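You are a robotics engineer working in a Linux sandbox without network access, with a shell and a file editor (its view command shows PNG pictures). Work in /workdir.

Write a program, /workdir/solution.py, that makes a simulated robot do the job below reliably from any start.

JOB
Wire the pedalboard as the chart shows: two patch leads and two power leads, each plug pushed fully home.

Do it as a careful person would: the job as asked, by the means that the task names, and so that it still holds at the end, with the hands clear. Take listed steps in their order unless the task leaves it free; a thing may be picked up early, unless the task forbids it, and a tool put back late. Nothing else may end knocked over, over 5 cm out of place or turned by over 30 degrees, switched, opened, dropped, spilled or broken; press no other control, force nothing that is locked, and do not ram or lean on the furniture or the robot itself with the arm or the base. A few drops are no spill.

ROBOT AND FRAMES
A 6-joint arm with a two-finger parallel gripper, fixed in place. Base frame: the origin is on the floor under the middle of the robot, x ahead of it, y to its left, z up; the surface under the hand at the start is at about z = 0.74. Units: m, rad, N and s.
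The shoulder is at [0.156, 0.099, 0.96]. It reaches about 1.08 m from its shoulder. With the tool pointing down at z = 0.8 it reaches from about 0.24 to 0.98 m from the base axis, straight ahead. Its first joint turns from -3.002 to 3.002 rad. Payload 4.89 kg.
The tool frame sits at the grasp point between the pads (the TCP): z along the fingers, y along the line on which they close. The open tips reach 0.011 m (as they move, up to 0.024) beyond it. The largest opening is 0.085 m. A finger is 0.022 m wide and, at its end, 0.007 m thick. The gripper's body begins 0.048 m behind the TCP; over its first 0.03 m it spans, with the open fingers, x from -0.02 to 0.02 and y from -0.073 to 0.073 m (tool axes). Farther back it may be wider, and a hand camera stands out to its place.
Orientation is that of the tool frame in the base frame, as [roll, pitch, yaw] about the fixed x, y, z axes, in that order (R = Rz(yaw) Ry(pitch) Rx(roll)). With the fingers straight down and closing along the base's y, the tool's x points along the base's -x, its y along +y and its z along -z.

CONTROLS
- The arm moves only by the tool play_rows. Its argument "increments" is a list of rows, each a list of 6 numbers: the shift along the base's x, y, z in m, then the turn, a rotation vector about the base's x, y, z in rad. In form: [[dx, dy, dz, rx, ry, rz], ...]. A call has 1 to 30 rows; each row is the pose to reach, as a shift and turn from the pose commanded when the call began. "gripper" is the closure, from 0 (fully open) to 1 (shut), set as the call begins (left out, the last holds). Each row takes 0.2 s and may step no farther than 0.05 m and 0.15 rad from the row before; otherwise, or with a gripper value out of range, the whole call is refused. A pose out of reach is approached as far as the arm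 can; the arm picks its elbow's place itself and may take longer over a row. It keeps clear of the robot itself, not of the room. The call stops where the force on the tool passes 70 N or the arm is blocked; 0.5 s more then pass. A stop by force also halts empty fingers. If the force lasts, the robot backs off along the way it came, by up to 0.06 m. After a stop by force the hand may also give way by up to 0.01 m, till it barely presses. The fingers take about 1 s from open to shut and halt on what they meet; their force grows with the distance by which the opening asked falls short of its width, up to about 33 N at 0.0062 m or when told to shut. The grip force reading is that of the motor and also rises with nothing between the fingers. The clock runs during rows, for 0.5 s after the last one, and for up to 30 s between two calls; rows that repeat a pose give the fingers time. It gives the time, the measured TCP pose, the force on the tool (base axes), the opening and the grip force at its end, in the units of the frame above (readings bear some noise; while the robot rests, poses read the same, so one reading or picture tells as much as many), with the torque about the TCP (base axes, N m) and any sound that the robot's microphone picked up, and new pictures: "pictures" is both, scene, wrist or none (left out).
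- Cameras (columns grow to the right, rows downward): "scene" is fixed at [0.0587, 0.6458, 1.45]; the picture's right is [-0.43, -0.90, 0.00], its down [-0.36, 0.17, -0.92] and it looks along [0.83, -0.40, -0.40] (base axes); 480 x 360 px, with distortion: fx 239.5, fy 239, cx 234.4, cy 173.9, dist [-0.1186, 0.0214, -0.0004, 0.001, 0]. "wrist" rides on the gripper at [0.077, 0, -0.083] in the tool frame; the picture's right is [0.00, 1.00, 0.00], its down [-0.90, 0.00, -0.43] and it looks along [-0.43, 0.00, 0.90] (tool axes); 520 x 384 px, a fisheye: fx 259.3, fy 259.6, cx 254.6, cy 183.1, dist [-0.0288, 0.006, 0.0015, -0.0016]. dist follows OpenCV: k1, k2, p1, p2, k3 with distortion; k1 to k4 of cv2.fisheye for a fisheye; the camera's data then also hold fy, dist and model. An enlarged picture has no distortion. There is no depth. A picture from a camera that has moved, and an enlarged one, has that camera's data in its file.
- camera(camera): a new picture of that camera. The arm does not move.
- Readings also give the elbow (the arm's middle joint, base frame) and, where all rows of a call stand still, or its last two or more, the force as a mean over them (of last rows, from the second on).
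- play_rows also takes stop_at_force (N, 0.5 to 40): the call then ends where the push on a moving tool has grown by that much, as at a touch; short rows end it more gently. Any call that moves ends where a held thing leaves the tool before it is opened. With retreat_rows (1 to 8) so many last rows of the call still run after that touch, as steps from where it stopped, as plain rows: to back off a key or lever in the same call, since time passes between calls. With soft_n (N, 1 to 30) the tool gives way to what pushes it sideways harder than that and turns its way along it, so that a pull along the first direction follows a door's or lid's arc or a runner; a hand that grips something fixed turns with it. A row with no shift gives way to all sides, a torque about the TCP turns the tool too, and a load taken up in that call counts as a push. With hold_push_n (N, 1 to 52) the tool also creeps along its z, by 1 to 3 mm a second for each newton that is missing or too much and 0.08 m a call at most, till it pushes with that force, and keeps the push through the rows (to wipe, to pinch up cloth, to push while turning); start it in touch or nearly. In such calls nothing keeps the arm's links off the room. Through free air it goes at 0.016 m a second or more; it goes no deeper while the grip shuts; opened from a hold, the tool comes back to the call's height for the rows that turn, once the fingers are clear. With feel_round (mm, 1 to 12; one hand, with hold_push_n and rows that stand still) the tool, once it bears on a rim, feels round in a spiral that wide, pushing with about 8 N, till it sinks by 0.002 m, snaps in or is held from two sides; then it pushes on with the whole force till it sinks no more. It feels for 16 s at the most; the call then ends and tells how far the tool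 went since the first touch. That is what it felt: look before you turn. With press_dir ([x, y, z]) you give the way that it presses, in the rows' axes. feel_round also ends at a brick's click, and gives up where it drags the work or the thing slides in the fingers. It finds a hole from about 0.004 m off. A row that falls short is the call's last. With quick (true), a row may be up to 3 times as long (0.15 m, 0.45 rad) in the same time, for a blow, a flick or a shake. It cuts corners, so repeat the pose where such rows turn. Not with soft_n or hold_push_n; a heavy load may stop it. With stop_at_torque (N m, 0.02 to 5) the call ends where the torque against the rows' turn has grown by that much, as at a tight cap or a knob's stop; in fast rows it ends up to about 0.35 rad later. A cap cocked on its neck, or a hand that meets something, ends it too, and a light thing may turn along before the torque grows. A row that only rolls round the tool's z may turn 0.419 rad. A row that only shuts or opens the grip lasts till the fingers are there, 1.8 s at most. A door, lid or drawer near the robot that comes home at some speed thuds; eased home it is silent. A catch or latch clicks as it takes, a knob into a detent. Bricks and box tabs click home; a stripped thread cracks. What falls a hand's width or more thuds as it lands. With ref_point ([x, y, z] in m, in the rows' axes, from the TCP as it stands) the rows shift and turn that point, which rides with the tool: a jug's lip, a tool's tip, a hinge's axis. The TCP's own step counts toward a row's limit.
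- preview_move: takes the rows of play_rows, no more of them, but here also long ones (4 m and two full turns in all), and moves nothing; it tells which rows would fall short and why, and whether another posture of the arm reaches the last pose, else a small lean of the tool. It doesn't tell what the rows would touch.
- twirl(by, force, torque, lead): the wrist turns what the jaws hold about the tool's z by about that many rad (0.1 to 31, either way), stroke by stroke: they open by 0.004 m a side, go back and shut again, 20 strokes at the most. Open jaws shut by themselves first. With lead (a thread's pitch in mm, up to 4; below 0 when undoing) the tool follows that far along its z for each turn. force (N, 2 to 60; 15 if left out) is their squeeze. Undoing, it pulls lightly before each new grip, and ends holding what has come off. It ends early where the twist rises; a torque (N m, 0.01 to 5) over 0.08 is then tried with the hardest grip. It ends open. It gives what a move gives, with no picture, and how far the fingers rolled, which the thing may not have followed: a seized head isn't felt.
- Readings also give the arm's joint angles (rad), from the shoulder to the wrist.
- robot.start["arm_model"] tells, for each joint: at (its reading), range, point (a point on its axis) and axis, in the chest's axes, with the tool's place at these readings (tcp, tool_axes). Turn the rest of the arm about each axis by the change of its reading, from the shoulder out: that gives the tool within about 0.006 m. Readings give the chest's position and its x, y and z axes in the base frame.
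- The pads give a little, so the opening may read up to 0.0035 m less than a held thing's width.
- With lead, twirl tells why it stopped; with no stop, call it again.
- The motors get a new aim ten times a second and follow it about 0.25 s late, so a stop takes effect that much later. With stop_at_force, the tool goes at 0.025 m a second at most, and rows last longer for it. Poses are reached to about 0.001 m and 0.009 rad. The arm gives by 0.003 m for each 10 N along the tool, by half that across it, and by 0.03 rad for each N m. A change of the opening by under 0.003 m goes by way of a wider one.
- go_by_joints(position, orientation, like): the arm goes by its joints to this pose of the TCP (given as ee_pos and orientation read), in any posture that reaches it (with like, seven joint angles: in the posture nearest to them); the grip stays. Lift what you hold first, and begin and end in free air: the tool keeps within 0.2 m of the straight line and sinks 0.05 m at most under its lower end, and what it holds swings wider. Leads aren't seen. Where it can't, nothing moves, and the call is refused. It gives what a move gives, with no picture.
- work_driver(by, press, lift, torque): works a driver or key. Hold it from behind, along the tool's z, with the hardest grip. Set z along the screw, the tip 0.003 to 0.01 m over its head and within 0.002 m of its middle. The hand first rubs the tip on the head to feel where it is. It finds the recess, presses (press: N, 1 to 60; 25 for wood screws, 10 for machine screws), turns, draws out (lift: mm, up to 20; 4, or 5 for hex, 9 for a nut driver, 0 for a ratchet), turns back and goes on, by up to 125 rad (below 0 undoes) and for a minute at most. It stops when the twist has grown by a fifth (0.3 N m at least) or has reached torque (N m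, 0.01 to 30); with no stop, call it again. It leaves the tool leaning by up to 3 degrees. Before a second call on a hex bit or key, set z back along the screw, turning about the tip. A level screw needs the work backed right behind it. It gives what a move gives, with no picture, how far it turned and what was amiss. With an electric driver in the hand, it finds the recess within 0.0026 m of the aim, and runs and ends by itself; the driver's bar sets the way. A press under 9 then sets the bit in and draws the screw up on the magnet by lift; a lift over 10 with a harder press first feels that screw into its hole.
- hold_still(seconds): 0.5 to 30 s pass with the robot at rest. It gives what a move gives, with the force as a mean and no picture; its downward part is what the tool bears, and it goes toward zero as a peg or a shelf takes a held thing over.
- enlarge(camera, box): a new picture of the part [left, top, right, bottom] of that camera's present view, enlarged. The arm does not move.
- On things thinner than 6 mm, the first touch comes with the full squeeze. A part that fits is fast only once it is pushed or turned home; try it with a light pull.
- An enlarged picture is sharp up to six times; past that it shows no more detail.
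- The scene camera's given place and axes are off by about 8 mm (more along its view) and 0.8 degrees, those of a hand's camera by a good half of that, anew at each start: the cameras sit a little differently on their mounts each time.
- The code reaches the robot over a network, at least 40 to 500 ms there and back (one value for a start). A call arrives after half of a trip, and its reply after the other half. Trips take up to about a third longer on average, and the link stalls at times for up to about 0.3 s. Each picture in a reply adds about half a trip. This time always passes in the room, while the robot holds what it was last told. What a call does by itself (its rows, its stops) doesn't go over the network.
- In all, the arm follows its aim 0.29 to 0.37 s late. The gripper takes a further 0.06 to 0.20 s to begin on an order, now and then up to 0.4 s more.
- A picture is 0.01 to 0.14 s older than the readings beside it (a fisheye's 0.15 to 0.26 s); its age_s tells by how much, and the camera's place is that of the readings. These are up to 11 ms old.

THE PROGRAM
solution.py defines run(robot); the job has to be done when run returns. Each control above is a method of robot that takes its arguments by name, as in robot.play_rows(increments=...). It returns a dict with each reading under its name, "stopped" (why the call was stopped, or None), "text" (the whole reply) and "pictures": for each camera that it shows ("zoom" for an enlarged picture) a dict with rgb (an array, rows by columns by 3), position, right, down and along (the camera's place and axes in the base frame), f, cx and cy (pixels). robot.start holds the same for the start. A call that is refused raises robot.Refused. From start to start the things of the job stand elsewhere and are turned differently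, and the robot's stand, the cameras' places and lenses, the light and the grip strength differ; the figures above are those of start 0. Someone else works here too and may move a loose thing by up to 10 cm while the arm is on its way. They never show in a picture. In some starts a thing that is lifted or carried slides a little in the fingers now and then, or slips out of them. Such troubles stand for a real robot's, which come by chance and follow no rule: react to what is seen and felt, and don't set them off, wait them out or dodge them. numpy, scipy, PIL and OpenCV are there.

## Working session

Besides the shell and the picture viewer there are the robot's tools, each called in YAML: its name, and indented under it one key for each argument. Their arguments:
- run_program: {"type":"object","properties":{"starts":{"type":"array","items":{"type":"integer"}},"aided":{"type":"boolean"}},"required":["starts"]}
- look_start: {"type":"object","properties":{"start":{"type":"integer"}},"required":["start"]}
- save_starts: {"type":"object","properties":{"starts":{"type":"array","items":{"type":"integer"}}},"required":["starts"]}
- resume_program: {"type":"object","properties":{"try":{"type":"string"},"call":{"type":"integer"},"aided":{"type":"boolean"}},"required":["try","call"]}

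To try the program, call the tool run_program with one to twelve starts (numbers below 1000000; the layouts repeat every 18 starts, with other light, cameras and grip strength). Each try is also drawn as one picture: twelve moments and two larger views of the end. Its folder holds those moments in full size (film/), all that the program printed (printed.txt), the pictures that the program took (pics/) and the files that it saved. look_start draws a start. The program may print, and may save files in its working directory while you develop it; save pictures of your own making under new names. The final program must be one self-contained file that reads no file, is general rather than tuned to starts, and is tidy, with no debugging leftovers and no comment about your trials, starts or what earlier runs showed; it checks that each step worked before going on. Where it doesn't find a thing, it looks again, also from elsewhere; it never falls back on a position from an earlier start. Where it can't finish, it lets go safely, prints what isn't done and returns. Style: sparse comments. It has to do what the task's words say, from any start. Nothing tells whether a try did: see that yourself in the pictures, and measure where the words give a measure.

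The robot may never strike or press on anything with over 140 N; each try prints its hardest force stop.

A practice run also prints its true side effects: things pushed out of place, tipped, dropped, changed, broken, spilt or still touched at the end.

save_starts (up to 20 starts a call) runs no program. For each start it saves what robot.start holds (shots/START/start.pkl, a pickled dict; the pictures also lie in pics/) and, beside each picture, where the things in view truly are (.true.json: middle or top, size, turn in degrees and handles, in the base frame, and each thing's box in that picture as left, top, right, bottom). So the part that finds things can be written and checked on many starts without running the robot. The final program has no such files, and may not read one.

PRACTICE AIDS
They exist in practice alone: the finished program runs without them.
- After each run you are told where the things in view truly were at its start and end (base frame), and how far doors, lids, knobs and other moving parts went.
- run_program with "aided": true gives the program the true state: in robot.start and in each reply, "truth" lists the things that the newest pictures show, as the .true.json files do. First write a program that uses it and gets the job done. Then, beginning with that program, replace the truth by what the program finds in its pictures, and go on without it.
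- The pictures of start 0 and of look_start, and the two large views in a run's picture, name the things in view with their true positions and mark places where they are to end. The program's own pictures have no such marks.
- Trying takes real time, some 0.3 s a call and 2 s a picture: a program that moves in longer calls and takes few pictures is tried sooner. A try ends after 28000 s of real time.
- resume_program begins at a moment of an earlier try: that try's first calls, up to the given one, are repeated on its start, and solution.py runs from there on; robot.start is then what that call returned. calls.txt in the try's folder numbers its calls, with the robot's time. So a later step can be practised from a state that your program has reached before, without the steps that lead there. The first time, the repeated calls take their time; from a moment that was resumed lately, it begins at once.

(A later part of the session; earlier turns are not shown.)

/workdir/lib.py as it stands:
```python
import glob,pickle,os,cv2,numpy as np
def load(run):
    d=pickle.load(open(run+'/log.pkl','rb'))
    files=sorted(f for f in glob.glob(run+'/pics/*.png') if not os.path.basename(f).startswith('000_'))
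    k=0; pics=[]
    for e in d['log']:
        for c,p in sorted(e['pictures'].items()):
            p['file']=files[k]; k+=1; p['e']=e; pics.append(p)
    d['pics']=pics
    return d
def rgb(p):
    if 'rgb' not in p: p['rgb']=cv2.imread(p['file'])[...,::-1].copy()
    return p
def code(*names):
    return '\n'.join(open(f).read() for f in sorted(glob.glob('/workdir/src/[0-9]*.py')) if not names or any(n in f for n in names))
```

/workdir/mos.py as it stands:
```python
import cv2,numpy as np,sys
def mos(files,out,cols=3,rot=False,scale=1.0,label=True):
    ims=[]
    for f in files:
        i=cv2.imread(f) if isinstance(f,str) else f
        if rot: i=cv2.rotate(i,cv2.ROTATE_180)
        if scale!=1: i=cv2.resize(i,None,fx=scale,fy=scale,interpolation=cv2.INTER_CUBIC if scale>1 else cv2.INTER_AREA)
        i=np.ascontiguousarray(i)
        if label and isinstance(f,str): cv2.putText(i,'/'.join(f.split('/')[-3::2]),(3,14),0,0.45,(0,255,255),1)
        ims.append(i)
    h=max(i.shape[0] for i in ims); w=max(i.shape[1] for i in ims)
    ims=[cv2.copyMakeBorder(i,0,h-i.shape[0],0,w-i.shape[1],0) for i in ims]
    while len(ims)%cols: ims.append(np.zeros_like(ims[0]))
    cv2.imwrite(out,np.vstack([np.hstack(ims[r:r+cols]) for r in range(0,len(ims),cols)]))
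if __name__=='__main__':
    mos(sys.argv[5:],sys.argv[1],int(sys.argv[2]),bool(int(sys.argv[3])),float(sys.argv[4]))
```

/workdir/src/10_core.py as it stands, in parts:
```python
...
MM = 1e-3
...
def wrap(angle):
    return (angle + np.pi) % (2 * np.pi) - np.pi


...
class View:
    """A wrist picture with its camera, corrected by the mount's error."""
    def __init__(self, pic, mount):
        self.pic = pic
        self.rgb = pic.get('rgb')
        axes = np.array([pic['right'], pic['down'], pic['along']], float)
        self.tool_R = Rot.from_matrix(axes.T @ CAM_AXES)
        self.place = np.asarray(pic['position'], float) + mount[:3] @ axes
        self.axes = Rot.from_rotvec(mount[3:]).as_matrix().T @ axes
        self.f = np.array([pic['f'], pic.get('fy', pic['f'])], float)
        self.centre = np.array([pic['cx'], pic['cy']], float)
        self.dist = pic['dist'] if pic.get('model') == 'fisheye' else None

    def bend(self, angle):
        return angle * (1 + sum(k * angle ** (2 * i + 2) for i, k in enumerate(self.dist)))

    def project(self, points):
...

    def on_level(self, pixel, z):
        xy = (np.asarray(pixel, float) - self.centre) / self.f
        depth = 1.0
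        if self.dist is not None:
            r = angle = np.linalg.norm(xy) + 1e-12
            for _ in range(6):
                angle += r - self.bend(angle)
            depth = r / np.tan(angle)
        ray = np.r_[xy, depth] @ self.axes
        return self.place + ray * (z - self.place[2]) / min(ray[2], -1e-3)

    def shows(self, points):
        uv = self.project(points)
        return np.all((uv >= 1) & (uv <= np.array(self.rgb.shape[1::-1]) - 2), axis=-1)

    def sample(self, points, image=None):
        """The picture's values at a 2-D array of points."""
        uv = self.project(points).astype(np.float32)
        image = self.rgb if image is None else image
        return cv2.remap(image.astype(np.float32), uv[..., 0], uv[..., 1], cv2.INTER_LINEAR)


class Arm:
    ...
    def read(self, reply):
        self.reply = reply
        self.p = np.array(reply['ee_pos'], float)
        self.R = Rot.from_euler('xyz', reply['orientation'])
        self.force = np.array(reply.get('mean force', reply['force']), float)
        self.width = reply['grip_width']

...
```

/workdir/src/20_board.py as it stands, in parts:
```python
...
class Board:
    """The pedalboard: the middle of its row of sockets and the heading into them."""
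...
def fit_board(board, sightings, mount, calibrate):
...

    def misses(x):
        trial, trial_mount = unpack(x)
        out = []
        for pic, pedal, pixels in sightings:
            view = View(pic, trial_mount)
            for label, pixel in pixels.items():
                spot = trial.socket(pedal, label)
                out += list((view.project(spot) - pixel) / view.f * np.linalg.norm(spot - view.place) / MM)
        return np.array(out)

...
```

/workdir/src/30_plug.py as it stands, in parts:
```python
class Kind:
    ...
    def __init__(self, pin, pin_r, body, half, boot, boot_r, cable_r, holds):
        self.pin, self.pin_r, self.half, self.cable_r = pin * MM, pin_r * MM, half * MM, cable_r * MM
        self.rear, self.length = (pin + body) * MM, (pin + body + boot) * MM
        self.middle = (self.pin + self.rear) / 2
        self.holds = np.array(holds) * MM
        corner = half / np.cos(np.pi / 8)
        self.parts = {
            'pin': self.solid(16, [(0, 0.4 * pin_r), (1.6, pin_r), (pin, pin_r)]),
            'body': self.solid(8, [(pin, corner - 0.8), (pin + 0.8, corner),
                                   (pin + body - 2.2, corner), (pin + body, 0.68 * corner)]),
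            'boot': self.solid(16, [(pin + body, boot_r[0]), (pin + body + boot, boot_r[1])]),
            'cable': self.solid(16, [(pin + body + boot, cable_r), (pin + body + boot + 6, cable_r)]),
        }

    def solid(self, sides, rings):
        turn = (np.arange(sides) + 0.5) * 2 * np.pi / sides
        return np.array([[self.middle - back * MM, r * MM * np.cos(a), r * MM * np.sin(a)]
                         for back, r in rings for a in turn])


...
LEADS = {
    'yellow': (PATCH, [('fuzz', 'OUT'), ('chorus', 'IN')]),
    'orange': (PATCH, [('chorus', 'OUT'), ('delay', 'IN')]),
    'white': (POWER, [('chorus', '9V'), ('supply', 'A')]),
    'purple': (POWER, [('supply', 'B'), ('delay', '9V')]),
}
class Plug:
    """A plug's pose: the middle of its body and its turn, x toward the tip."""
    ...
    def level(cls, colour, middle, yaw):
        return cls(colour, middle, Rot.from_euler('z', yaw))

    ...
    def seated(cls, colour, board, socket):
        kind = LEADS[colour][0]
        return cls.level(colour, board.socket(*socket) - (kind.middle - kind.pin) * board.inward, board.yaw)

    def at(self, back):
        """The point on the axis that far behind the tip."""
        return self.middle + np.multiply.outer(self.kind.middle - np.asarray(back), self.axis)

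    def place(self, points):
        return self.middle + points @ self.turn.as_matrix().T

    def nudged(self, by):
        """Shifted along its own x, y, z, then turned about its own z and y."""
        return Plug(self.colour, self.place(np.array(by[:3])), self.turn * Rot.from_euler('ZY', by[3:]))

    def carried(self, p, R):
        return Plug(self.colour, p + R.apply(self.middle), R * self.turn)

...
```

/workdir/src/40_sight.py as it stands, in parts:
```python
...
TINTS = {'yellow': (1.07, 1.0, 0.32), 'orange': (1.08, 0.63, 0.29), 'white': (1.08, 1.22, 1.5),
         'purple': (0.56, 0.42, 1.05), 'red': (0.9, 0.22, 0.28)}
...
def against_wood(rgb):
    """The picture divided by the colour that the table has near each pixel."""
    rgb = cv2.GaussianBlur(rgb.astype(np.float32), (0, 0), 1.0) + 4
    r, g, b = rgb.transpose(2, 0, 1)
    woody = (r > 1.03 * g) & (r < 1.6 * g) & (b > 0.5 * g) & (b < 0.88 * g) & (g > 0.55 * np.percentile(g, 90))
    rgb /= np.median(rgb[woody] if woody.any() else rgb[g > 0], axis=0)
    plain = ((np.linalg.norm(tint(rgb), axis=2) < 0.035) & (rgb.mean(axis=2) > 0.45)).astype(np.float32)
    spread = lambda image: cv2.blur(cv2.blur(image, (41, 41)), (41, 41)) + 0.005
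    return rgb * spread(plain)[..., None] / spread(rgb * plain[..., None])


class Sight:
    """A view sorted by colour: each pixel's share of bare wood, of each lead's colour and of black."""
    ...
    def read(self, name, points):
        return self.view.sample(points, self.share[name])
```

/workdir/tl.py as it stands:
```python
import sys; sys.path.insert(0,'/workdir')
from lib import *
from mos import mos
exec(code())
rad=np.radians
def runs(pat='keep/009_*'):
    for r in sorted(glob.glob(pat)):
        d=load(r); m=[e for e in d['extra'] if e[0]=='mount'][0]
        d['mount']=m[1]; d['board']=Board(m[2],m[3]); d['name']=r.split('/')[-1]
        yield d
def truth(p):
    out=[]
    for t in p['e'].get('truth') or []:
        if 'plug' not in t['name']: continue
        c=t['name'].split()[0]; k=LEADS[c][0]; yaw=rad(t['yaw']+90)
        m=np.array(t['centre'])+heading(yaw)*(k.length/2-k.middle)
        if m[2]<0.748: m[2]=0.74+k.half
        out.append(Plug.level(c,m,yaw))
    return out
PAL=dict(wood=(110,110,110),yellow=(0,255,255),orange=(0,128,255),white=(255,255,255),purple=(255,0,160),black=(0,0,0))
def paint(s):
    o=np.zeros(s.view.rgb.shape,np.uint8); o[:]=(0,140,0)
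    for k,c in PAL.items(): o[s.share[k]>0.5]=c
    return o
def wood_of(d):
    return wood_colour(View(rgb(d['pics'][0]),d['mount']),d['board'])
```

View /workdir/v/a.png

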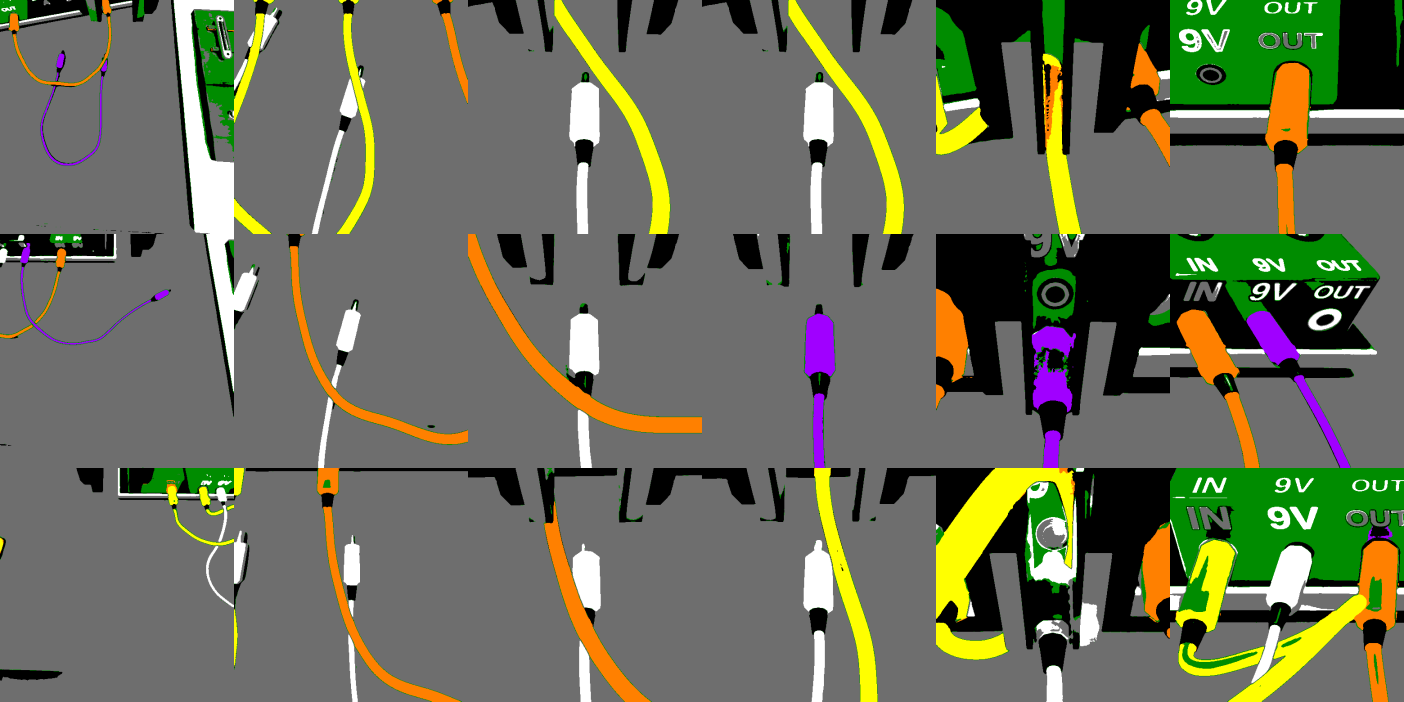

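```bash
cd /workdir && python3 - <<'E'
s=open('src/40_sight.py').read()
s=s.replace('''    rgb /= np.median(rgb[woody] if woody.any() else rgb[g > 0], axis=0)
''','''    burnt = r > 252
    rgb /= np.median(rgb[woody] if woody.any() else rgb[g > 0], axis=0)
    r[burnt] = np.maximum(r, g - 0.5 * np.maximum(b - g, 0))[burnt]
''')
s+='''

def likeness(sight, colour, middles, turn):
    """How much the picture looks like a plug at each of the middles: up to about 1.8."""
    k = LEADS[colour][0]
    body, pin = np.linspace(k.pin + 2.5 * MM, k.rear - 3.5 * MM, 6), np.linspace(2 * MM, k.pin - 3 * MM, 4)
    boot = k.rear + np.array([3, 5, 7]) * MM
    probes = [(body, [-0.65 * k.half, 0, 0.65 * k.half], 1.0, {colour: 1, 'wood': -1, 'black': -1}),
              (body, [-k.half - 3 * MM, k.half + 3 * MM], 0.8, {colour: -1}),
              (boot, [0], 0.4, {colour: -1, 'wood': -1, 'black': 1}),
              (pin, [0], 0.3, {'wood': -1, 'black': 0.5}),
              (np.r_[pin, boot], [-k.half, k.half], 0.3, {colour: -1}),
              (k.length + np.array([3, 6, 9]) * MM, [0], 0.3, {colour: 1, 'wood': -1}),
              (np.array([-7, -4]) * MM, [0], 0.2, {colour: -1})]
    score = 0.0
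    for backs, sides, weight, wanted in probes:
        points = middles[:, None] + turn.apply([[k.middle - b, s, 0] for b in backs for s in sides])
        score += weight * sum(sign * sight.read(name, points).mean(axis=1) for name, sign in wanted.items())
    return score


def spot_plugs(sight, colour, table):
    """Plugs of that colour that seem to lie in view, the clearest first."""
    rows, columns = np.nonzero(cv2.blur(sight.share[colour], (11, 11))[::3, ::3] > 0.4)
    middles = sight.view.on_level(np.c_[columns, rows] * 3, table + LEADS[colour][0].half)
    middles = middles[::1 + len(middles) // 8000]
    if not len(middles):
        return []
    yaws = np.linspace(-np.pi, np.pi, 36, endpoint=False)
    scores = np.array([likeness(sight, colour, middles, Rot.from_euler('z', yaw)) for yaw in yaws])
    plugs = []
    while scores.max() > 0.6:
        turn, i = np.unravel_index(scores.argmax(), scores.shape)
        plugs.append(Plug.level(colour, middles[i], yaws[turn]))
        plugs[-1].score = scores.max()
        scores[:, np.linalg.norm(middles - middles[i], axis=1) < 0.012] = 0
    return plugs


def depth_in(view, corners, pixels):
    """How far, in m, the pixels lie inside the outline of a convex solid."""
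    outline = cv2.convexHull(view.project(corners).astype(np.float32))[:, 0].astype(float)
    edges = np.roll(outline, -1, axis=0) - outline
    inward = np.c_[-edges[:, 1], edges[:, 0]] / (np.linalg.norm(edges, axis=1)[:, None] + 1e-9)
    depth = (pixels @ inward.T - (outline * inward).sum(axis=1)).min(axis=1)
    return depth * np.linalg.norm(corners.mean(axis=0) - view.place) / view.f[0]


def fit_plug(plug, sights, spread, reaches=(7 * MM, 3 * MM, 2 * MM)):
    """Fit the plug's coloured outline to the pictures. `spread` is how well its pose is known."""
    def drawn(trial, view, pixels, softness):
        body, boot = (0.5 + 0.5 * np.tanh(depth_in(view, trial.place(trial.kind.parts[part]), pixels) / softness)
                      for part in ('body', 'boot'))
        return body * (1 - boot) if (view.place - trial.at(trial.kind.rear)) @ trial.axis < 0 else body

    x, spread = np.zeros(5), np.array(spread)
    for reach in reaches:
        guess, patches = plug.nudged(x * spread), []
        for sight in sights:
            view, (body, pin) = sight.view, (guess.place(plug.kind.parts[part]) for part in ('body', 'pin'))
            step = max(1, round(0.16 * reach * view.f[0] / np.linalg.norm(guess.middle - view.place)))
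            pixels = np.mgrid[:view.rgb.shape[1]:step, :view.rgb.shape[0]:step].reshape(2, -1).T
            depth = depth_in(view, body, pixels)
            others = sum(sight.share[colour] for colour in LEADS if colour != plug.colour)
            hidden = cv2.dilate(others, np.ones((5, 5)))[pixels[:, 1], pixels[:, 0]] > 0.4
            pixels, depth = (a[(np.abs(depth) < reach) & ~hidden] for a in (pixels, depth))
            pixels = pixels[(depth > 0) | (depth_in(view, pin, pixels) < -0.5 * MM)]
            patches.append((view, pixels, np.clip(2 * sight.share[plug.colour][pixels[:, 1], pixels[:, 0]] - 0.4, 0, 1)))
        x = least_squares(lambda x: np.concatenate([0.3 * x] + [drawn(plug.nudged(x * spread), view, pixels, 0.2 * reach) - seen
                                                                for view, pixels, seen in patches]),
                          x, diff_step=None, max_nfev=12, jac=lambda x: None if False else num(x)).x if False else x
    return plug.nudged(x * spread)
'''
a=s.index('        x = least_squares(lambda x: np.concatenate')
s=s[:a]+'''
        def misses(x):
            trial = plug.nudged(x * spread)
            return np.concatenate([x] + [drawn(trial, view, pixels, 0.2 * reach) - seen for view, pixels, seen in patches])

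        x = least_squares(misses, x, max_nfev=12, xtol=1e-3, ftol=1e-4).x
    return plug.nudged(x * spread)
'''
s=s.replace('''    outline = cv2.convexHull(view.project(corners).astype(np.float32))[:, 0].astype(float)
''','''    outline = view.project(corners)
    outline = outline[cv2.convexHull(outline.astype(np.float32), returnPoints=False)[:, 0]]
''')
open('src/40_sight.py','w').write(s)
s=open('src/10_core.py').read()
a=s.index('    def on_level'); b=s.index('    def shows')
s=s[:a]+'''    def on_level(self, pixels, z):
        """Where the pixels' rays meet the level z."""
        xy = (np.asarray(pixels, float) - self.centre) / self.f
        depth = np.ones_like(xy[..., :1])
        if self.dist is not None:
            r = angle = np.linalg.norm(xy, axis=-1, keepdims=True) + 1e-12
            for _ in range(6):
                angle = angle + r - self.bend(angle)
            depth = r / np.tan(angle)
        rays = np.concatenate([xy, depth], axis=-1) @ self.axes
        return self.place + rays * (z - self.place[2]) / np.minimum(rays[..., 2:], -1e-3)

'''+s[b:]
open('src/10_core.py','w').write(s)
E
cat > t2.py <<'E'
from tl import *
import time
good=[];bad=[];miss=[]
t0=time.time();n=0
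for d in runs():
    B=d['board']
    for p in d['pics']:
        if p['e']['tag'] not in('wide',): continue
        s=Sight(View(rgb(p),d['mount'])); T=truth(p)
        for c in LEADS:
            F=spot_plugs(s,c,B.table); n+=1
            for f in F:
                e=[(np.linalg.norm((t.middle-f.middle)[:2]),abs(wrap(t.yaw-f.yaw))) for t in T if t.colour==c and t.middle[2]<.77]
                e=min(e) if e else (9,9)
                if e[0]<.008 and e[1]<.5: good.append((f.score,*e))
                elif (f.middle-B.middle)@B.inward<-0.03: bad.append((p['file'][9:],c,round(f.score,2),s.view.project(f.middle).round(),np.round(e,3)))
            for t in T:
                uv=s.view.project(t.middle)
                if t.colour==c and t.middle[2]<.77 and uv.min()>20 and uv.max()<500 and not any(np.linalg.norm((t.middle-f.middle)[:2])<.008 for f in F): miss.append((p['file'][9:],c,uv.round(),t.middle.round(3)))
        del p['rgb']
good=np.array(good); print((time.time()-t0)/n,len(good),np.percentile(good,[0,3,10,50,95,100],axis=0).round(4))
for b in bad: print('bad',*b)
for b in miss: print('miss',*b)
E
python3 t2.py
```

```text
0.19683327353917635 139 [[7.0570e-01 2.0000e-04 0.0000e+00]
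 [9.5230e-01 4.0000e-04 0.0000e+00]
 [1.1164e+00 7.0000e-04 0.0000e+00]
 [1.4011e+00 1.7000e-03 3.4900e-02]
 [1.5846e+00 3.3000e-03 1.0470e-01]
 [1.6597e+00 5.8000e-03 1.3960e-01]]
bad start0/pics/041_zoom.png white 0.88 [ 12. 204.] [0.526 2.932]
bad start0/pics/041_zoom.png white 0.61 [ 84. 312.] [0.476 1.082]
bad start0/pics/041_zoom.png white 0.61 [ 60. 237.] [0.493 0.384]
bad start0/pics/041_zoom.png white 0.61 [ 87. 330.] [0.474 0.733]
bad start13/pics/034_zoom.png orange 0.74 [ 87. 219.] [0.044 3.072]
bad start13/pics/073_zoom.png yellow 0.7 [513. 288.] [0.214 2.112]
bad start13/pics/073_zoom.png yellow 0.65 [ 51. 414.] [0.199 1.937]
bad start13/pics/073_zoom.png yellow 0.61 [510. 309.] [0.219 1.03 ]
bad start13/pics/113_zoom.png orange 0.61 [ 87. 219.] [0.045 3.072]
bad start13/pics/157_zoom.png white 0.91 [  9. 318.] [0.442 1.169]
bad start13/pics/157_zoom.png white 0.84 [  6. 279.] [0.44  2.321]
bad start13/pics/157_zoom.png white 0.7 [ 24. 372.] [0.438 2.915]
bad start13/pics/157_zoom.png white 0.61 [ 30. 402.] [0.44  2.566]
bad start13/pics/216_zoom.png orange 0.68 [ 75. 414.] [9 9]
bad start13/pics/218_zoom.png yellow 0.65 [513. 273.] [9 9]
bad start13/pics/218_zoom.png yellow 0.62 [510. 309.] [9 9]
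bad start13/pics/218_zoom.png yellow 0.6 [513. 291.] [9 9]
bad start13/pics/221_zoom.png white 0.9 [  9. 318.] [0.414 0.873]
bad start13/pics/221_zoom.png white 0.82 [  6. 279.] [0.417 2.618]
bad start13/pics/221_zoom.png white 0.7 [ 27. 375.] [0.402 2.793]
bad start13/pics/221_zoom.png white 0.62 [ 30. 402.] [0.402 2.269]
bad start13/pics/235_zoom.png white 1.05 [  6. 279.] [0.418 2.618]
bad start13/pics/235_zoom.png white 0.94 [ 12. 315.] [0.413 0.873]
bad start13/pics/235_zoom.png white 0.7 [ 27. 372.] [0.403 2.618]
bad start13/pics/235_zoom.png white 0.66 [ 30. 399.] [0.404 2.269]
bad start13/pics/235_zoom.png white 0.63 [  6. 342.] [0.418 2.793]
bad start13/pics/235_zoom.png white 0.61 [ 24. 357.] [0.405 2.443]
bad start13/pics/235_zoom.png white 0.6 [  3. 261.] [0.421 2.967]
bad start13/pics/235_zoom.png purple 0.63 [  3. 306.] [0.158 1.693]
bad start13/pics/237_zoom.png white 0.92 [  9. 315.] [0.414 0.873]
bad start13/pics/237_zoom.png white 0.81 [  6. 273.] [0.417 2.618]
bad start13/pics/237_zoom.png white 0.69 [ 24. 372.] [0.404 2.618]
bad start13/pics/237_zoom.png white 0.61 [ 12. 393.] [0.416 0.524]
bad start13/pics/237_zoom.png white 0.6 [ 30. 399.] [0.402 2.269]
bad start13/pics/239_zoom.png orange 0.67 [ 72. 414.] [9 9]
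bad start13/pics/241_zoom.png yellow 0.68 [132. 414.] [9 9]
bad start13/pics/241_zoom.png yellow 0.68 [513. 270.] [9 9]
bad start13/pics/241_zoom.png yellow 0.62 [510. 306.] [9 9]
bad start15/pics/070_zoom.png yellow 0.61 [ 57. 408.] [0.203 2.286]
bad start15/pics/109_zoom.png yellow 0.88 [447. 411.] [9 9]
bad start15/pics/187_zoom.png orange 0.66 [285. 411.] [9 9]
bad start15/pics/204_zoom.png yellow 0.89 [  3. 396.] [9 9]
bad start15/pics/206_zoom.png white 0.91 [ 18. 153.] [0.509 1.658]
bad start15/pics/206_zoom.png white 0.71 [ 72. 183.] [0.473 1.309]
bad start15/pics/206_zoom.png white 0.64 [81. 30.] [0.48  2.531]
bad start16/pics/070_zoom.png yellow 0.74 [510. 339.] [0.225 2.304]
bad start16/pics/070_zoom.png yellow 0.7 [ 57. 414.] [0.171 2.304]
bad start16/pics/153_zoom.png white 0.71 [  6. 231.] [0.419 2.932]
bad start16/pics/153_zoom.png white 0.65 [  3. 210.] [0.42 0.14]
bad start16/pics/153_zoom.png white 0.64 [  9. 252.] [0.417 0.14 ]
bad start16/pics/252_zoom.png white 0.72 [  6. 231.] [9 9]
bad start16/pics/252_zoom.png white 0.65 [  3. 210.] [9 9]
bad start16/pics/252_zoom.png white 0.63 [ 12. 264.] [9 9]
bad start16/pics/291_zoom.png white 0.72 [  6. 237.] [9 9]
bad start16/pics/291_zoom.png white 0.64 [  3. 216.] [9 9]
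bad start16/pics/291_zoom.png white 0.63 [  9. 258.] [9 9]
bad start5/pics/033_zoom.png orange 0.72 [ 75. 288.] [0.045 3.072]
bad start5/pics/033_zoom.png white 0.61 [519. 345.] [0.036 3.107]
bad start5/pics/073_zoom.png yellow 0.61 [ 57. 414.] [0.212 1.92 ]
bad start5/pics/112_zoom.png orange 0.66 [ 75. 288.] [0.044 3.072]
bad start5/pics/157_zoom.png white 0.87 [ 12. 210.] [0.541 2.443]
bad start5/pics/157_zoom.png white 0.67 [ 60. 240.] [0.509 0.524]
bad start5/pics/228_zoom.png white 0.9 [ 12. 213.] [0.562 2.618]
bad start5/pics/228_zoom.png white 0.67 [ 60. 240.] [0.529 0.698]
bad start5/pics/268_zoom.png white 0.85 [ 15. 204.] [0.561 2.793]
bad start5/pics/268_zoom.png white 0.66 [ 60. 237.] [0.53  0.698]
bad start7/pics/150_zoom.png white 0.76 [  9. 159.] [0.443 3.142]
bad start7/pics/150_zoom.png white 0.64 [ 33. 345.] [0.429 1.571]
bad start7/pics/150_zoom.png white 0.62 [  3. 129.] [0.448 0.349]
bad start7/pics/150_zoom.png white 0.61 [ 36. 360.] [0.429 1.571]
bad start7/pics/150_zoom.png white 0.61 [ 39. 375.] [0.429 1.571]
bad start7/pics/150_zoom.png white 0.61 [ 15. 186.] [0.437 2.793]
bad start7/pics/200_zoom.png white 0.76 [  9. 168.] [0.43  3.054]
bad start7/pics/200_zoom.png white 0.64 [  3. 138.] [0.436 0.262]
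bad start7/pics/200_zoom.png white 0.63 [ 33. 354.] [0.415 1.658]
bad start7/pics/200_zoom.png white 0.62 [ 30. 339.] [0.415 1.658]
bad start7/pics/200_zoom.png white 0.6 [ 39. 381.] [0.414 1.658]
bad start7/pics/231_zoom.png white 0.75 [  9. 159.] [0.43  3.054]
bad start7/pics/231_zoom.png white 0.63 [ 36. 351.] [0.413 1.658]
bad start7/pics/231_zoom.png white 0.63 [  3. 129.] [0.436 0.262]
bad start7/pics/231_zoom.png white 0.62 [ 33. 336.] [0.413 1.658]
bad start7/pics/233_zoom.png white 0.75 [  9. 159.] [0.429 3.054]
bad start7/pics/233_zoom.png white 0.64 [ 36. 348.] [0.412 1.658]
bad start7/pics/233_zoom.png white 0.64 [  3. 129.] [0.435 0.262]
bad start7/pics/233_zoom.png white 0.62 [ 30. 324.] [0.414 1.658]
bad start7/pics/233_zoom.png white 0.61 [ 15. 186.] [0.424 2.705]
bad start7/pics/233_zoom.png white 0.6 [ 42. 378.] [0.412 1.658]
miss start13/pics/113_zoom.png white [361. 320.] [0.698 0.223 0.746]
miss start13/pics/191_zoom.png white [362. 320.] [0.698 0.223 0.746]
miss start15/pics/109_zoom.png white [364. 357.] [0.721 0.007 0.746]
miss start15/pics/152_zoom.png white [363. 357.] [0.721 0.007 0.746]
miss start15/pics/187_zoom.png white [363. 355.] [0.721 0.007 0.746]
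miss start16/pics/070_zoom.png white [ 48. 388.] [0.792 0.108 0.746]
miss start7/pics/106_zoom.png white [369. 375.] [0.835 0.115 0.746]
miss start7/pics/182_zoom.png white [367. 375.] [0.835 0.115 0.746]
miss start7/pics/182_zoom.png purple [120. 449.] [ 0.9   -0.092  0.758]
miss start7/pics/196_zoom.png white [369. 378.] [0.835 0.115 0.746]
miss start7/pics/196_zoom.png purple [123. 452.] [ 0.9   -0.092  0.758]
miss start7/pics/200_zoom.png purple [400. 449.] [ 0.9   -0.092  0.758]
miss start7/pics/231_zoom.png purple [403. 446.] [ 0.9   -0.091  0.758]
miss start7/pics/233_zoom.png purple [405. 446.] [ 0.9   -0.091  0.758]
miss start7/pics/235_zoom.png purple [119. 449.] [ 0.9   -0.091  0.758]
```

```bash
cd /workdir && cat > t3.py <<'E'
from tl import *
import time
E=[];t0=time.time()
for d in runs():
    B=d['board']; P=d['pics']
    for i,p in enumerate(P):
        if p['e']['tag']!='hover': continue
        q=[x for x in P[:i] if x['e']['tag'] in('top','high')][-1]
        if q['e']['tag']=='high': continue
        w=[x for x in P[:i] if x['e']['tag']=='wide'][-1]
        S=[Sight(View(rgb(x),d['mount'])) for x in (q,p,w)]
        t=min(truth(p),key=lambda t:np.linalg.norm(S[1].view.project(t.middle)-260))
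        g=t.nudged([.003,-.002,0,.12,0])
        t1=time.time()
        f=fit_plug(g,S[:2],[.004,.004,.002,.2,.1]); dt=time.time()-t1
        e=np.r_[t.turn.inv().apply(f.middle-t.middle)*1e3,np.degrees([wrap(f.yaw-t.yaw),f.pitch])]
        print(d['name'][9:],t.colour,e.round(1),[round(float(likeness(s,t.colour,f.middle[None],f.turn)[0]),2) for s in S],round(dt,1))
E
python3 t3.py
```

```text
13 yellow [ 0.7 -0.5  1.6  0.2 -2. ] [1.65, 1.66, 1.38] 0.8
13 yellow [-0.4 -0.   2.2  0.2 -0.4] [1.53, 1.42, 1.48] 0.5
13 orange [-0.1  0.2  2.4  0.8 -2.6] [1.59, 1.65, 1.31] 0.4
13 white [ 0.2  0.3  3.1  0.9 -1.1] [1.2, 1.71, 1.15] 0.5
13 white [-0.1 -0.6  2.   0.9 -1. ] [1.23, 1.28, 0.0] 0.3
15 yellow [-0.4 -1.   1.3 -0.1 -1.5] [1.6, 1.52, 0.0] 0.4
15 yellow [-0.8  0.3  2.3  0.  -2.1] [1.59, 1.47, 1.47] 0.6
15 orange [-0.6 -0.9  2.3  0.3 -3. ] [1.48, 1.69, 1.43] 0.4
15 white [-0.1 -0.6  1.6 -0.3 -0.1] [1.09, 1.59, 0.89] 0.4
16 yellow [-0.6  0.6  0.4 -0.2 -1.8] [1.64, 1.68, 1.43] 0.5
16 yellow [0.1 0.6 0.8 0.2 0. ] [1.59, 1.53, 1.48] 0.4
16 orange [-0.5 -0.2  0.2  0.2  1.8] [1.6, 1.33, 1.13] 0.4
16 white [-1.1  0.6  2.6  0.2 -2.2] [1.21, 1.33, 1.36] 0.8
16 white [-0.6  0.3  2.   0.5 -1.1] [1.31, 1.45, 1.5] 0.4
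16 purple [-0.9 -0.8  1.9 -0.   1.6] [1.61, 1.69, 1.49] 0.3
5 yellow [-1.5  0.2  1.4 -0.1 -2.4] [1.61, 1.67, 1.34] 0.6
5 yellow [-0.1  0.5 -1.   0.2  1.6] [1.52, 1.24, 1.47] 0.4
5 orange [-1.  -0.7  0.5 -0.1 -2.3] [1.54, 1.32, 1.22] 0.4
5 white [ 0.2  0.7 -1.5  0.1 11. ] [1.16, 1.04, 1.2] 0.7
5 purple [-0.3  0.  -0.5 -0.3  3.2] [1.51, 1.41, 1.39] 0.4
7 yellow [ 0.1  0.   1.   0.  -2.4] [1.57, 1.39, 1.13] 0.4
7 yellow [-0.7 -0.   1.8  0.3 -3.9] [1.53, 1.35, 1.28] 0.6
7 orange [ 0.1  0.4  1.   0.1 -0.8] [1.56, 1.51, 1.16] 0.4
7 white [-0.2  0.1  2.   0.1 -0.7] [0.87, 0.66, 1.08] 0.4
7 white [-0.1  0.1  2.   0.1 -1.6] [1.1, 1.53, 0.0] 0.9
```

```bash
cd /workdir && grep -h inhand keep/*/trace.txt | tr -d ' ' | sed 's/inhand//; s/array//g' | tr '\n' ' '; cat > t4.py <<'E'
from tl import *
ims=[]
for d in runs():
    for p in d['pics']:
        if p['e']['tag']!='pre': continue
        c,m,q=p['e']['held']; v=View(rgb(p),d['mount']); e=p['e']
        i=d['log'].index(e); prev=[x for x in d['log'][:i] if 'ee_pos' in x][-1]
        if prev['grip_width']<.008: continue
        h=Plug(c,m,Rot.from_quat(q)).carried(np.array(prev['ee_pos']),Rot.from_euler('xyz',prev['orientation']))
        im=(255*(v.rgb[...,::-1]/255.)**0.6).astype(np.uint8).copy()
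        for part in('pin','body','boot'):
            o=cv2.convexHull(v.project(h.place(h.kind.parts[part])).astype(np.float32))
            for x in o[:,0]: cv2.circle(im,tuple(int(a) for a in x.round()),2,(255,255,0),-1)
        ims.append(im[:,180:340])
mos(ims,'v/a.png',14,True,0.7)
E
python3 t4.py
```

```text
[(([-0.,0.1,0.3]),-92.0,90)] [(([-0.2,-0.1,-0.2]),-91.0,90)] [(([0.7,-0.4,-0.]),-92.0,90)] [(([-0.2,-0.3,0.3]),-92.0,89)] [(([1.1,0.5,-0.3]),-92.0,90)] [] [(([-0.1,-0.,-0.2]),-87.0,90)] [(([-0.4,0.1,0.6]),-87.0,89)] [(([-0.1,-0.5,0.]),-87.0,90)] [(([0.8,0.4,0.6]),-86.0,90)] [] [(([-0.1,-0.4,0.5]),-86.0,89)] [(([0.6,-0.3,0.3]),-87.0,90)] [(([-0.,-0.3,0.1]),-87.0,90)] [(([-0.3,-0.1,0.1]),-87.0,90)] [(([0.1,0.3,0.3]),-87.0,90)] [(([0.3,-0.2,0.5]),-87.0,90)] [(([0.2,0.1,0.1]),-86.0,90)] [(([-0.,-0.2,0.1]),-86.0,90)] [(([-0.3,-0.5,-0.2]),-91.0,90)] [(([-0.,-0.2,-0.]),-91.0,90)] [(([-0.1,-0.1,0.4]),-91.0,90)] [(([0.2,-0.1,0.5]),-91.0,90)] [(([-0.4,-0.3,-0.1]),-91.0,90)] [(([-0.2,-0.2,-0.]),-91.0,90)] [(([-0.1,-0.1,0.6]),-91.0,90)] [(([0.6,-0.1,-0.2]),-89.0,90)] [(([-0.1,-0.1,0.9]),-89.0,90)] [(([-0.6,-0.1,-0.1]),-89.0,90)] [(([0.,-0.2,-0.]),-89.0,90)] [] [(([0.5,-0.4,-0.1]),-89.0,90)] 
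```

View /workdir/v/a.png

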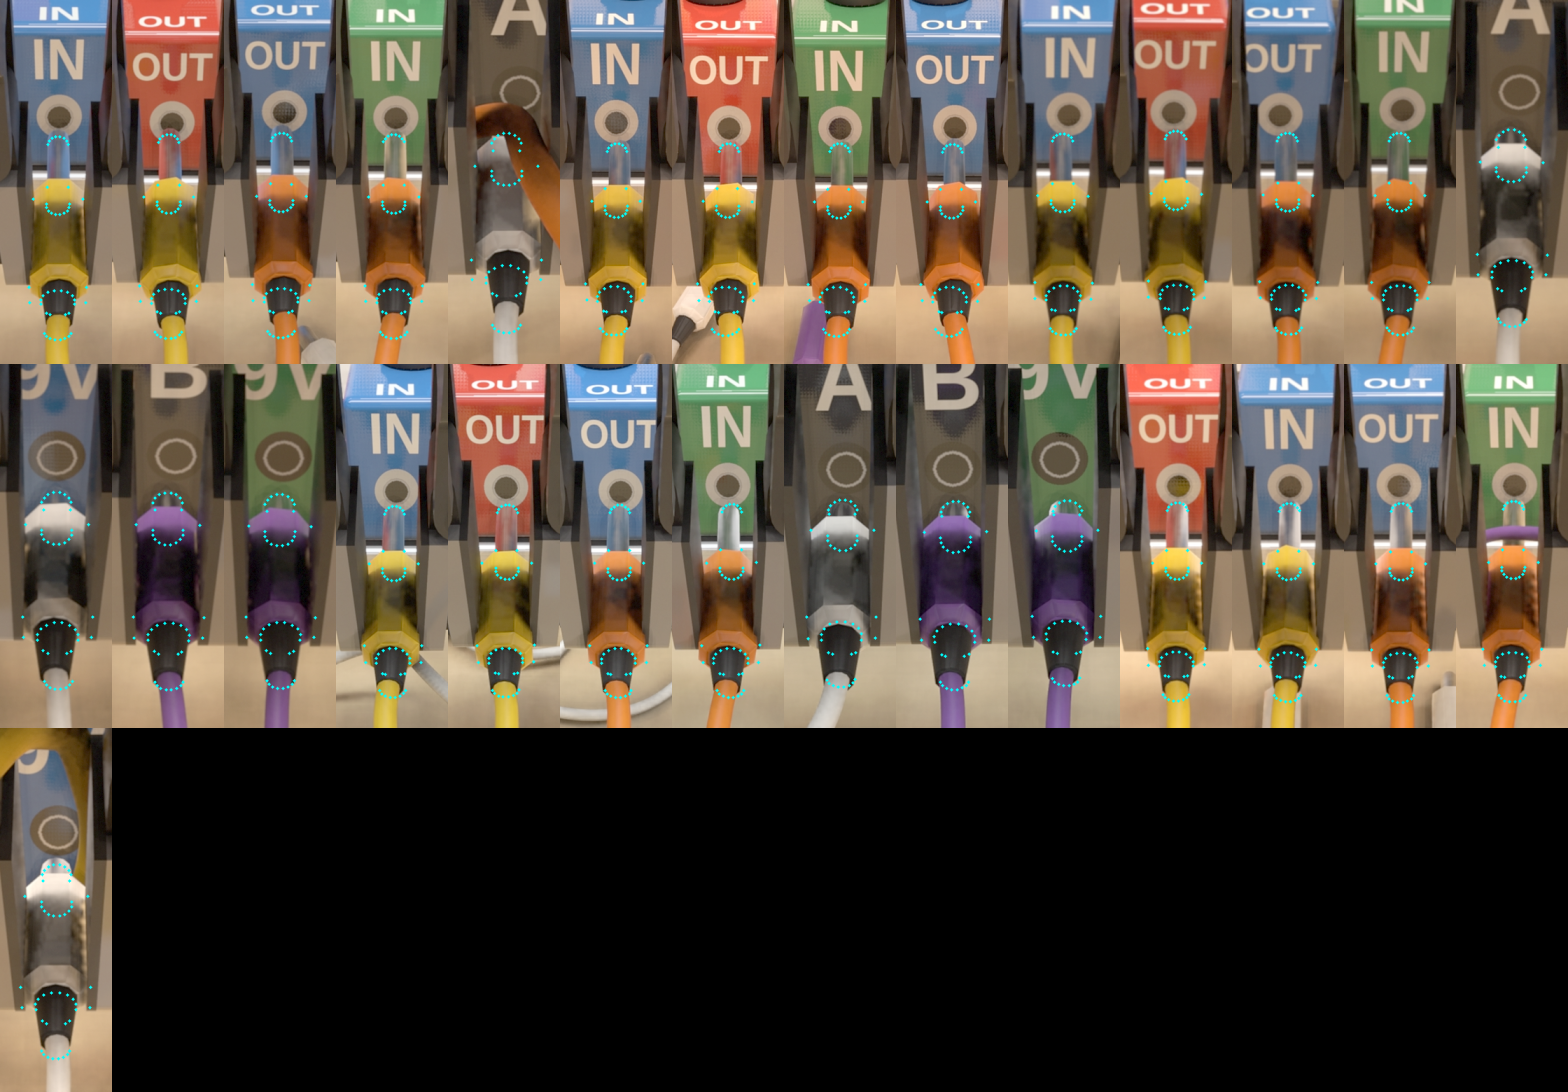

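```bash
cd /workdir && python3 - <<'E'
s=open('src/40_sight.py').read()
s+='''

def edge_shifts(view, plug):
    """How far toward the tip the body's front and the boot's two ends show from where they should be."""
    own = np.array(TINTS[plug.colour]) * (1.25, 1.0, 0.72)
    own /= np.linalg.norm(own)
    steps, turn, shifts = np.linspace(-7, 7, 141) * MM, np.linspace(-0.5, 0.5, 7), []
    for back, radius, sign in plug.kind.edges:
        arc = plug.turn.apply(radius * np.c_[0 * turn, np.sin(turn), np.cos(turn)])
        strip = view.sample(plug.at(back - steps)[:, None] + arc)
        alike = strip @ own - 1.5 * np.linalg.norm(np.cross(strip, own), axis=2)
        slope = ndimage.gaussian_filter1d(np.sqrt(np.maximum(alike, 0) + 10).mean(axis=1), 4, order=1)
        shifts.append(steps[np.argmax(sign * slope * np.exp(-(steps / 0.008) ** 2))])
    return np.array(shifts)
'''
open('src/40_sight.py','w').write(s)
s=open('src/30_plug.py').read()
s=s.replace('''        corner = half /''','''        self.edges = [(self.pin + 0.4 * MM, self.half, -1), (self.rear, boot_r[0] * MM, 1), (self.length, boot_r[1] * MM, -1)]
        corner = half /''')
open('src/30_plug.py','w').write(s)
E
cat > t4.py <<'E'
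from tl import *
for d in runs():
    o=[[],[]];B=d['board']
    for p in d['pics']:
        e=p['e']
        if e['tag']=='pre':
            c,m,q=p['e']['held']; v=View(rgb(p),d['mount'])
            i=d['log'].index(e); prev=[x for x in d['log'][:i] if 'ee_pos' in x][-1]
            if prev['grip_width']<.008: continue
            h=Plug(c,m,Rot.from_quat(q)).carried(np.array(prev['ee_pos']),Rot.from_euler('xyz',prev['orientation']))
            o[0].append(c[0]+str((edge_shifts(v,h)*1e3).round(1).tolist()).replace(' ',''))
        if e['tag']=='seat':
            m,y,so,c=e['sock']; h=Plug.seated(c,Board(m,y),so)
            o[1].append(c[0]+str((edge_shifts(View(rgb(p),d['mount']),h)*1e3).round(1).tolist()).replace(' ',''))
    print(d['name'],'pre',*o[0]); print('   seat',*o[1])
E
python3 t4.py
```

```text
009_start0 pre
   seat
009_start13 pre y[3.5,3.5,2.4] y[2.7,2.7,1.7] o[3.9,3.7,2.6] o[2.8,3.5,2.6] w[4.1,3.3,2.5]
   seat y[0.7,1.7,1.3] y[0.4,1.7,1.1] o[0.6,1.6,1.1] o[0.3,1.6,1.1] w[-1.2,-3.0,2.1]
009_start15 pre y[1.7,1.7,0.8] y[2.0,2.6,1.6] o[1.6,1.8,0.8] o[2.6,2.6,1.8]
   seat y[0.7,1.7,1.1] y[0.5,1.8,1.1] o[0.5,1.5,1.1] o[0.6,1.6,1.2]
009_start16 pre y[1.1,1.7,0.8] y[1.3,1.6,0.7] o[0.7,1.0,0.3] o[1.4,1.5,0.8] w[0.8,0.5,-0.1] w[1.6,1.0,0.4] p[0.8,0.5,-0.3] p[0.7,0.3,-0.3]
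   seat y[0.7,1.7,1.1] y[0.5,1.7,1.1] o[0.7,1.6,1.1] o[0.6,1.7,1.6] w[0.3,0.7,0.3] w[0.4,1.1,0.7] p[0.2,0.6,0.1] p[0.2,0.9,0.6]
009_start5 pre y[0.2,0.7,-0.1] y[-0.4,0.2,-0.6] o[-0.2,0.5,-0.2] o[0.0,0.7,-0.1] w[-0.8,-0.7,-1.0] p[-0.1,0.1,-0.6] p[0.2,0.4,-0.3]
   seat y[0.4,1.5,0.8] y[0.3,1.7,1.3] o[0.7,1.7,1.2] o[0.5,1.7,1.4] w[0.1,0.6,0.3] p[0.2,0.6,0.2] p[0.1,0.5,0.1]
009_start7 pre y[1.3,1.9,1.0] y[2.0,2.6,1.6] o[1.6,1.9,0.9] o[2.0,2.4,1.6] w[2.0,1.7,1.0]
   seat y[0.6,1.8,1.4] y[0.6,1.8,1.2] o[0.8,1.7,1.2] o[-2.4,-1.4,-1.9] w[-1.3,-0.5,-1.0]
```

```bash
cd /workdir && cat > t5.py <<'E'
from tl import *
for i in range(0,18,3):
    st=pickle.load(open(f'shots/{i}/start.pkl','rb')); p=st['pictures']['wrist']; R=Rot.from_euler('xyz',st['orientation'])
    print(i,(R.inv().apply(np.array(p['position'])-st['ee_pos'])*1e3).round(1),R.inv().apply(p['along']).round(3),round(p['f'],1),p['rgb'].shape,st['chest position'],st['arm_model']['point'][0])
for d in runs():
    print(d['name'],(d['mount']*1e3).round(1),d['board'].middle.round(4))
    for p in [p for p in d['pics'] if p['e']['tag']=='pre'][:3]:
        e=p['e']; i=d['log'].index(e); prev=[x for x in d['log'][:i] if 'ee_pos' in x][-1]
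        R=Rot.from_euler('xyz',prev['orientation'])
        c,m,q=e['held']
        print('  ',(R.inv().apply(np.array(p['position'])-prev['ee_pos'])*1e3).round(1),(m*1e3).round(1))
E
python3 t5.py; grep -h -E "^(ring|board)" keep/009_start13/trace.txt keep/009_start5/trace.txt
```

```text
0 [ 76.8   0.4 -83.7] [-0.431  0.001  0.902] 259.3 (384, 520, 3) [0.0, 0.0001, 0.96] [0.06, 0.0, 0.0]
3 [ 76.2   0.3 -83.7] [-0.431 -0.     0.902] 259.3 (384, 520, 3) [-0.0001, -0.0001, 0.9601] [0.06, 0.0, 0.0]
6 [ 76.1  -0.4 -83.4] [-0.431  0.001  0.902] 259.3 (384, 520, 3) [0.0, -0.0001, 0.9599] [0.06, 0.0, 0.0]
9 [ 76.6  -0.7 -83.9] [-0.43  -0.     0.903] 259.3 (384, 520, 3) [0.0001, 0.0001, 0.96] [0.06, 0.0, 0.0]
12 [ 77.2  -0.  -83.7] [-0.43  -0.001  0.903] 259.3 (384, 520, 3) [0.0, 0.0001, 0.9599] [0.06, 0.0, 0.0]
15 [ 76.7  -0.7 -83.8] [-0.431 -0.001  0.903] 259.3 (384, 520, 3) [-0.0001, 0.0001, 0.9603] [0.06, 0.0, 0.0]
009_start0 [-0.1 -0.4  2.2  5.7  4.6 -6.1] [0.8067 0.0302 0.7813]
009_start13 [-0.4  2.7 -4.  11.2  0.6 -0.9] [0.8151 0.139  0.7825]
   [ 76.1   0.3 -83.8] [-0.8  0.  20. ]
   [ 76.1   0.1 -83.5] [-0.4 -0.  20.2]
   [ 76.3   0.1 -83.7] [ 0.1  0.  21. ]
009_start15 [-1.6 -1.9  4.6  4.9 -4.1 -4.1] [ 0.8135 -0.0728  0.7821]
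   [ 76.9  -0.6 -83.7] [-1.   0.  20.9]
   [ 76.7  -0.6 -83.6] [-0.8  0.  20.9]
   [ 76.9  -0.4 -83.9] [-0.5  0.  20.6]
009_start16 [ 1.7  0.4 -8.   2.9  6.6 -6. ] [0.8587 0.0482 0.7816]
   [ 76.3   0.4 -83.6] [-0.7 -0.  20.2]
   [ 76.8   0.5 -83.9] [-0.4  0.  21. ]
   [ 76.5   0.6 -83.6] [-0.9 -0.  20. ]
009_start5 [-2.1 -4.9 -0.9 -5.8 -0.1  2.7] [ 0.9104 -0.0731  0.7807]
   [ 76.4   0.3 -83.3] [ 0.   0.  19.8]
   [ 76.6   0.1 -83.4] [ 0.6  0.  20.8]
   [ 76.4   0.3 -83.5] [-0.   0.  20.9]
009_start7 [-1.5  0.  -1.5 -1.6  2.9  0.2] [0.9077 0.0266 0.7815]
   [ 76.5   0.  -83.7] [-0.4  0.  20. ]
   [ 76.2   0.1 -83.7] [-0.6  0.  20.3]
   [ 76.    0.2 -83.8] [-0.7  0.  19.8]
board [0.8151 0.139  0.7825] -2.05 [-0.4  2.7 -4.  11.2  0.6 -0.9] 0.055
ring [-0.  -0.9  0.9] 0.96 width 0.0132
ring [-0.  -0.6  0.8] 0.83 width 0.014
ring [-0.  -0.4  0.7] 0.92 width 0.0132
ring [-0.  -0.8  0.1] 0.95 width 0.0135
ring [-0.  -0.8  0.5] 0.71 width 0.0108
ring [-0.  -0.4  0.9] 0.69 width 0.0043
board [ 0.9104 -0.0731  0.7807] -1.12 [-2.1 -4.9 -0.9 -5.8 -0.1  2.7] 0.065
ring [0.  0.6 0.8] 0.98 width 0.0132
ring [0.  0.8 0.4] 0.98 width 0.0138
ring [0.  0.9 0.9] 0.97 width 0.013
ring [0.  0.6 0.5] 0.98 width 0.0136
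ring [0.  0.6 0.6] 0.91 width 0.0113
ring [0.  0.8 0.4] 0.91 width 0.0111
ring [0.  0.9 0.7] 0.9 width 0.0111
```

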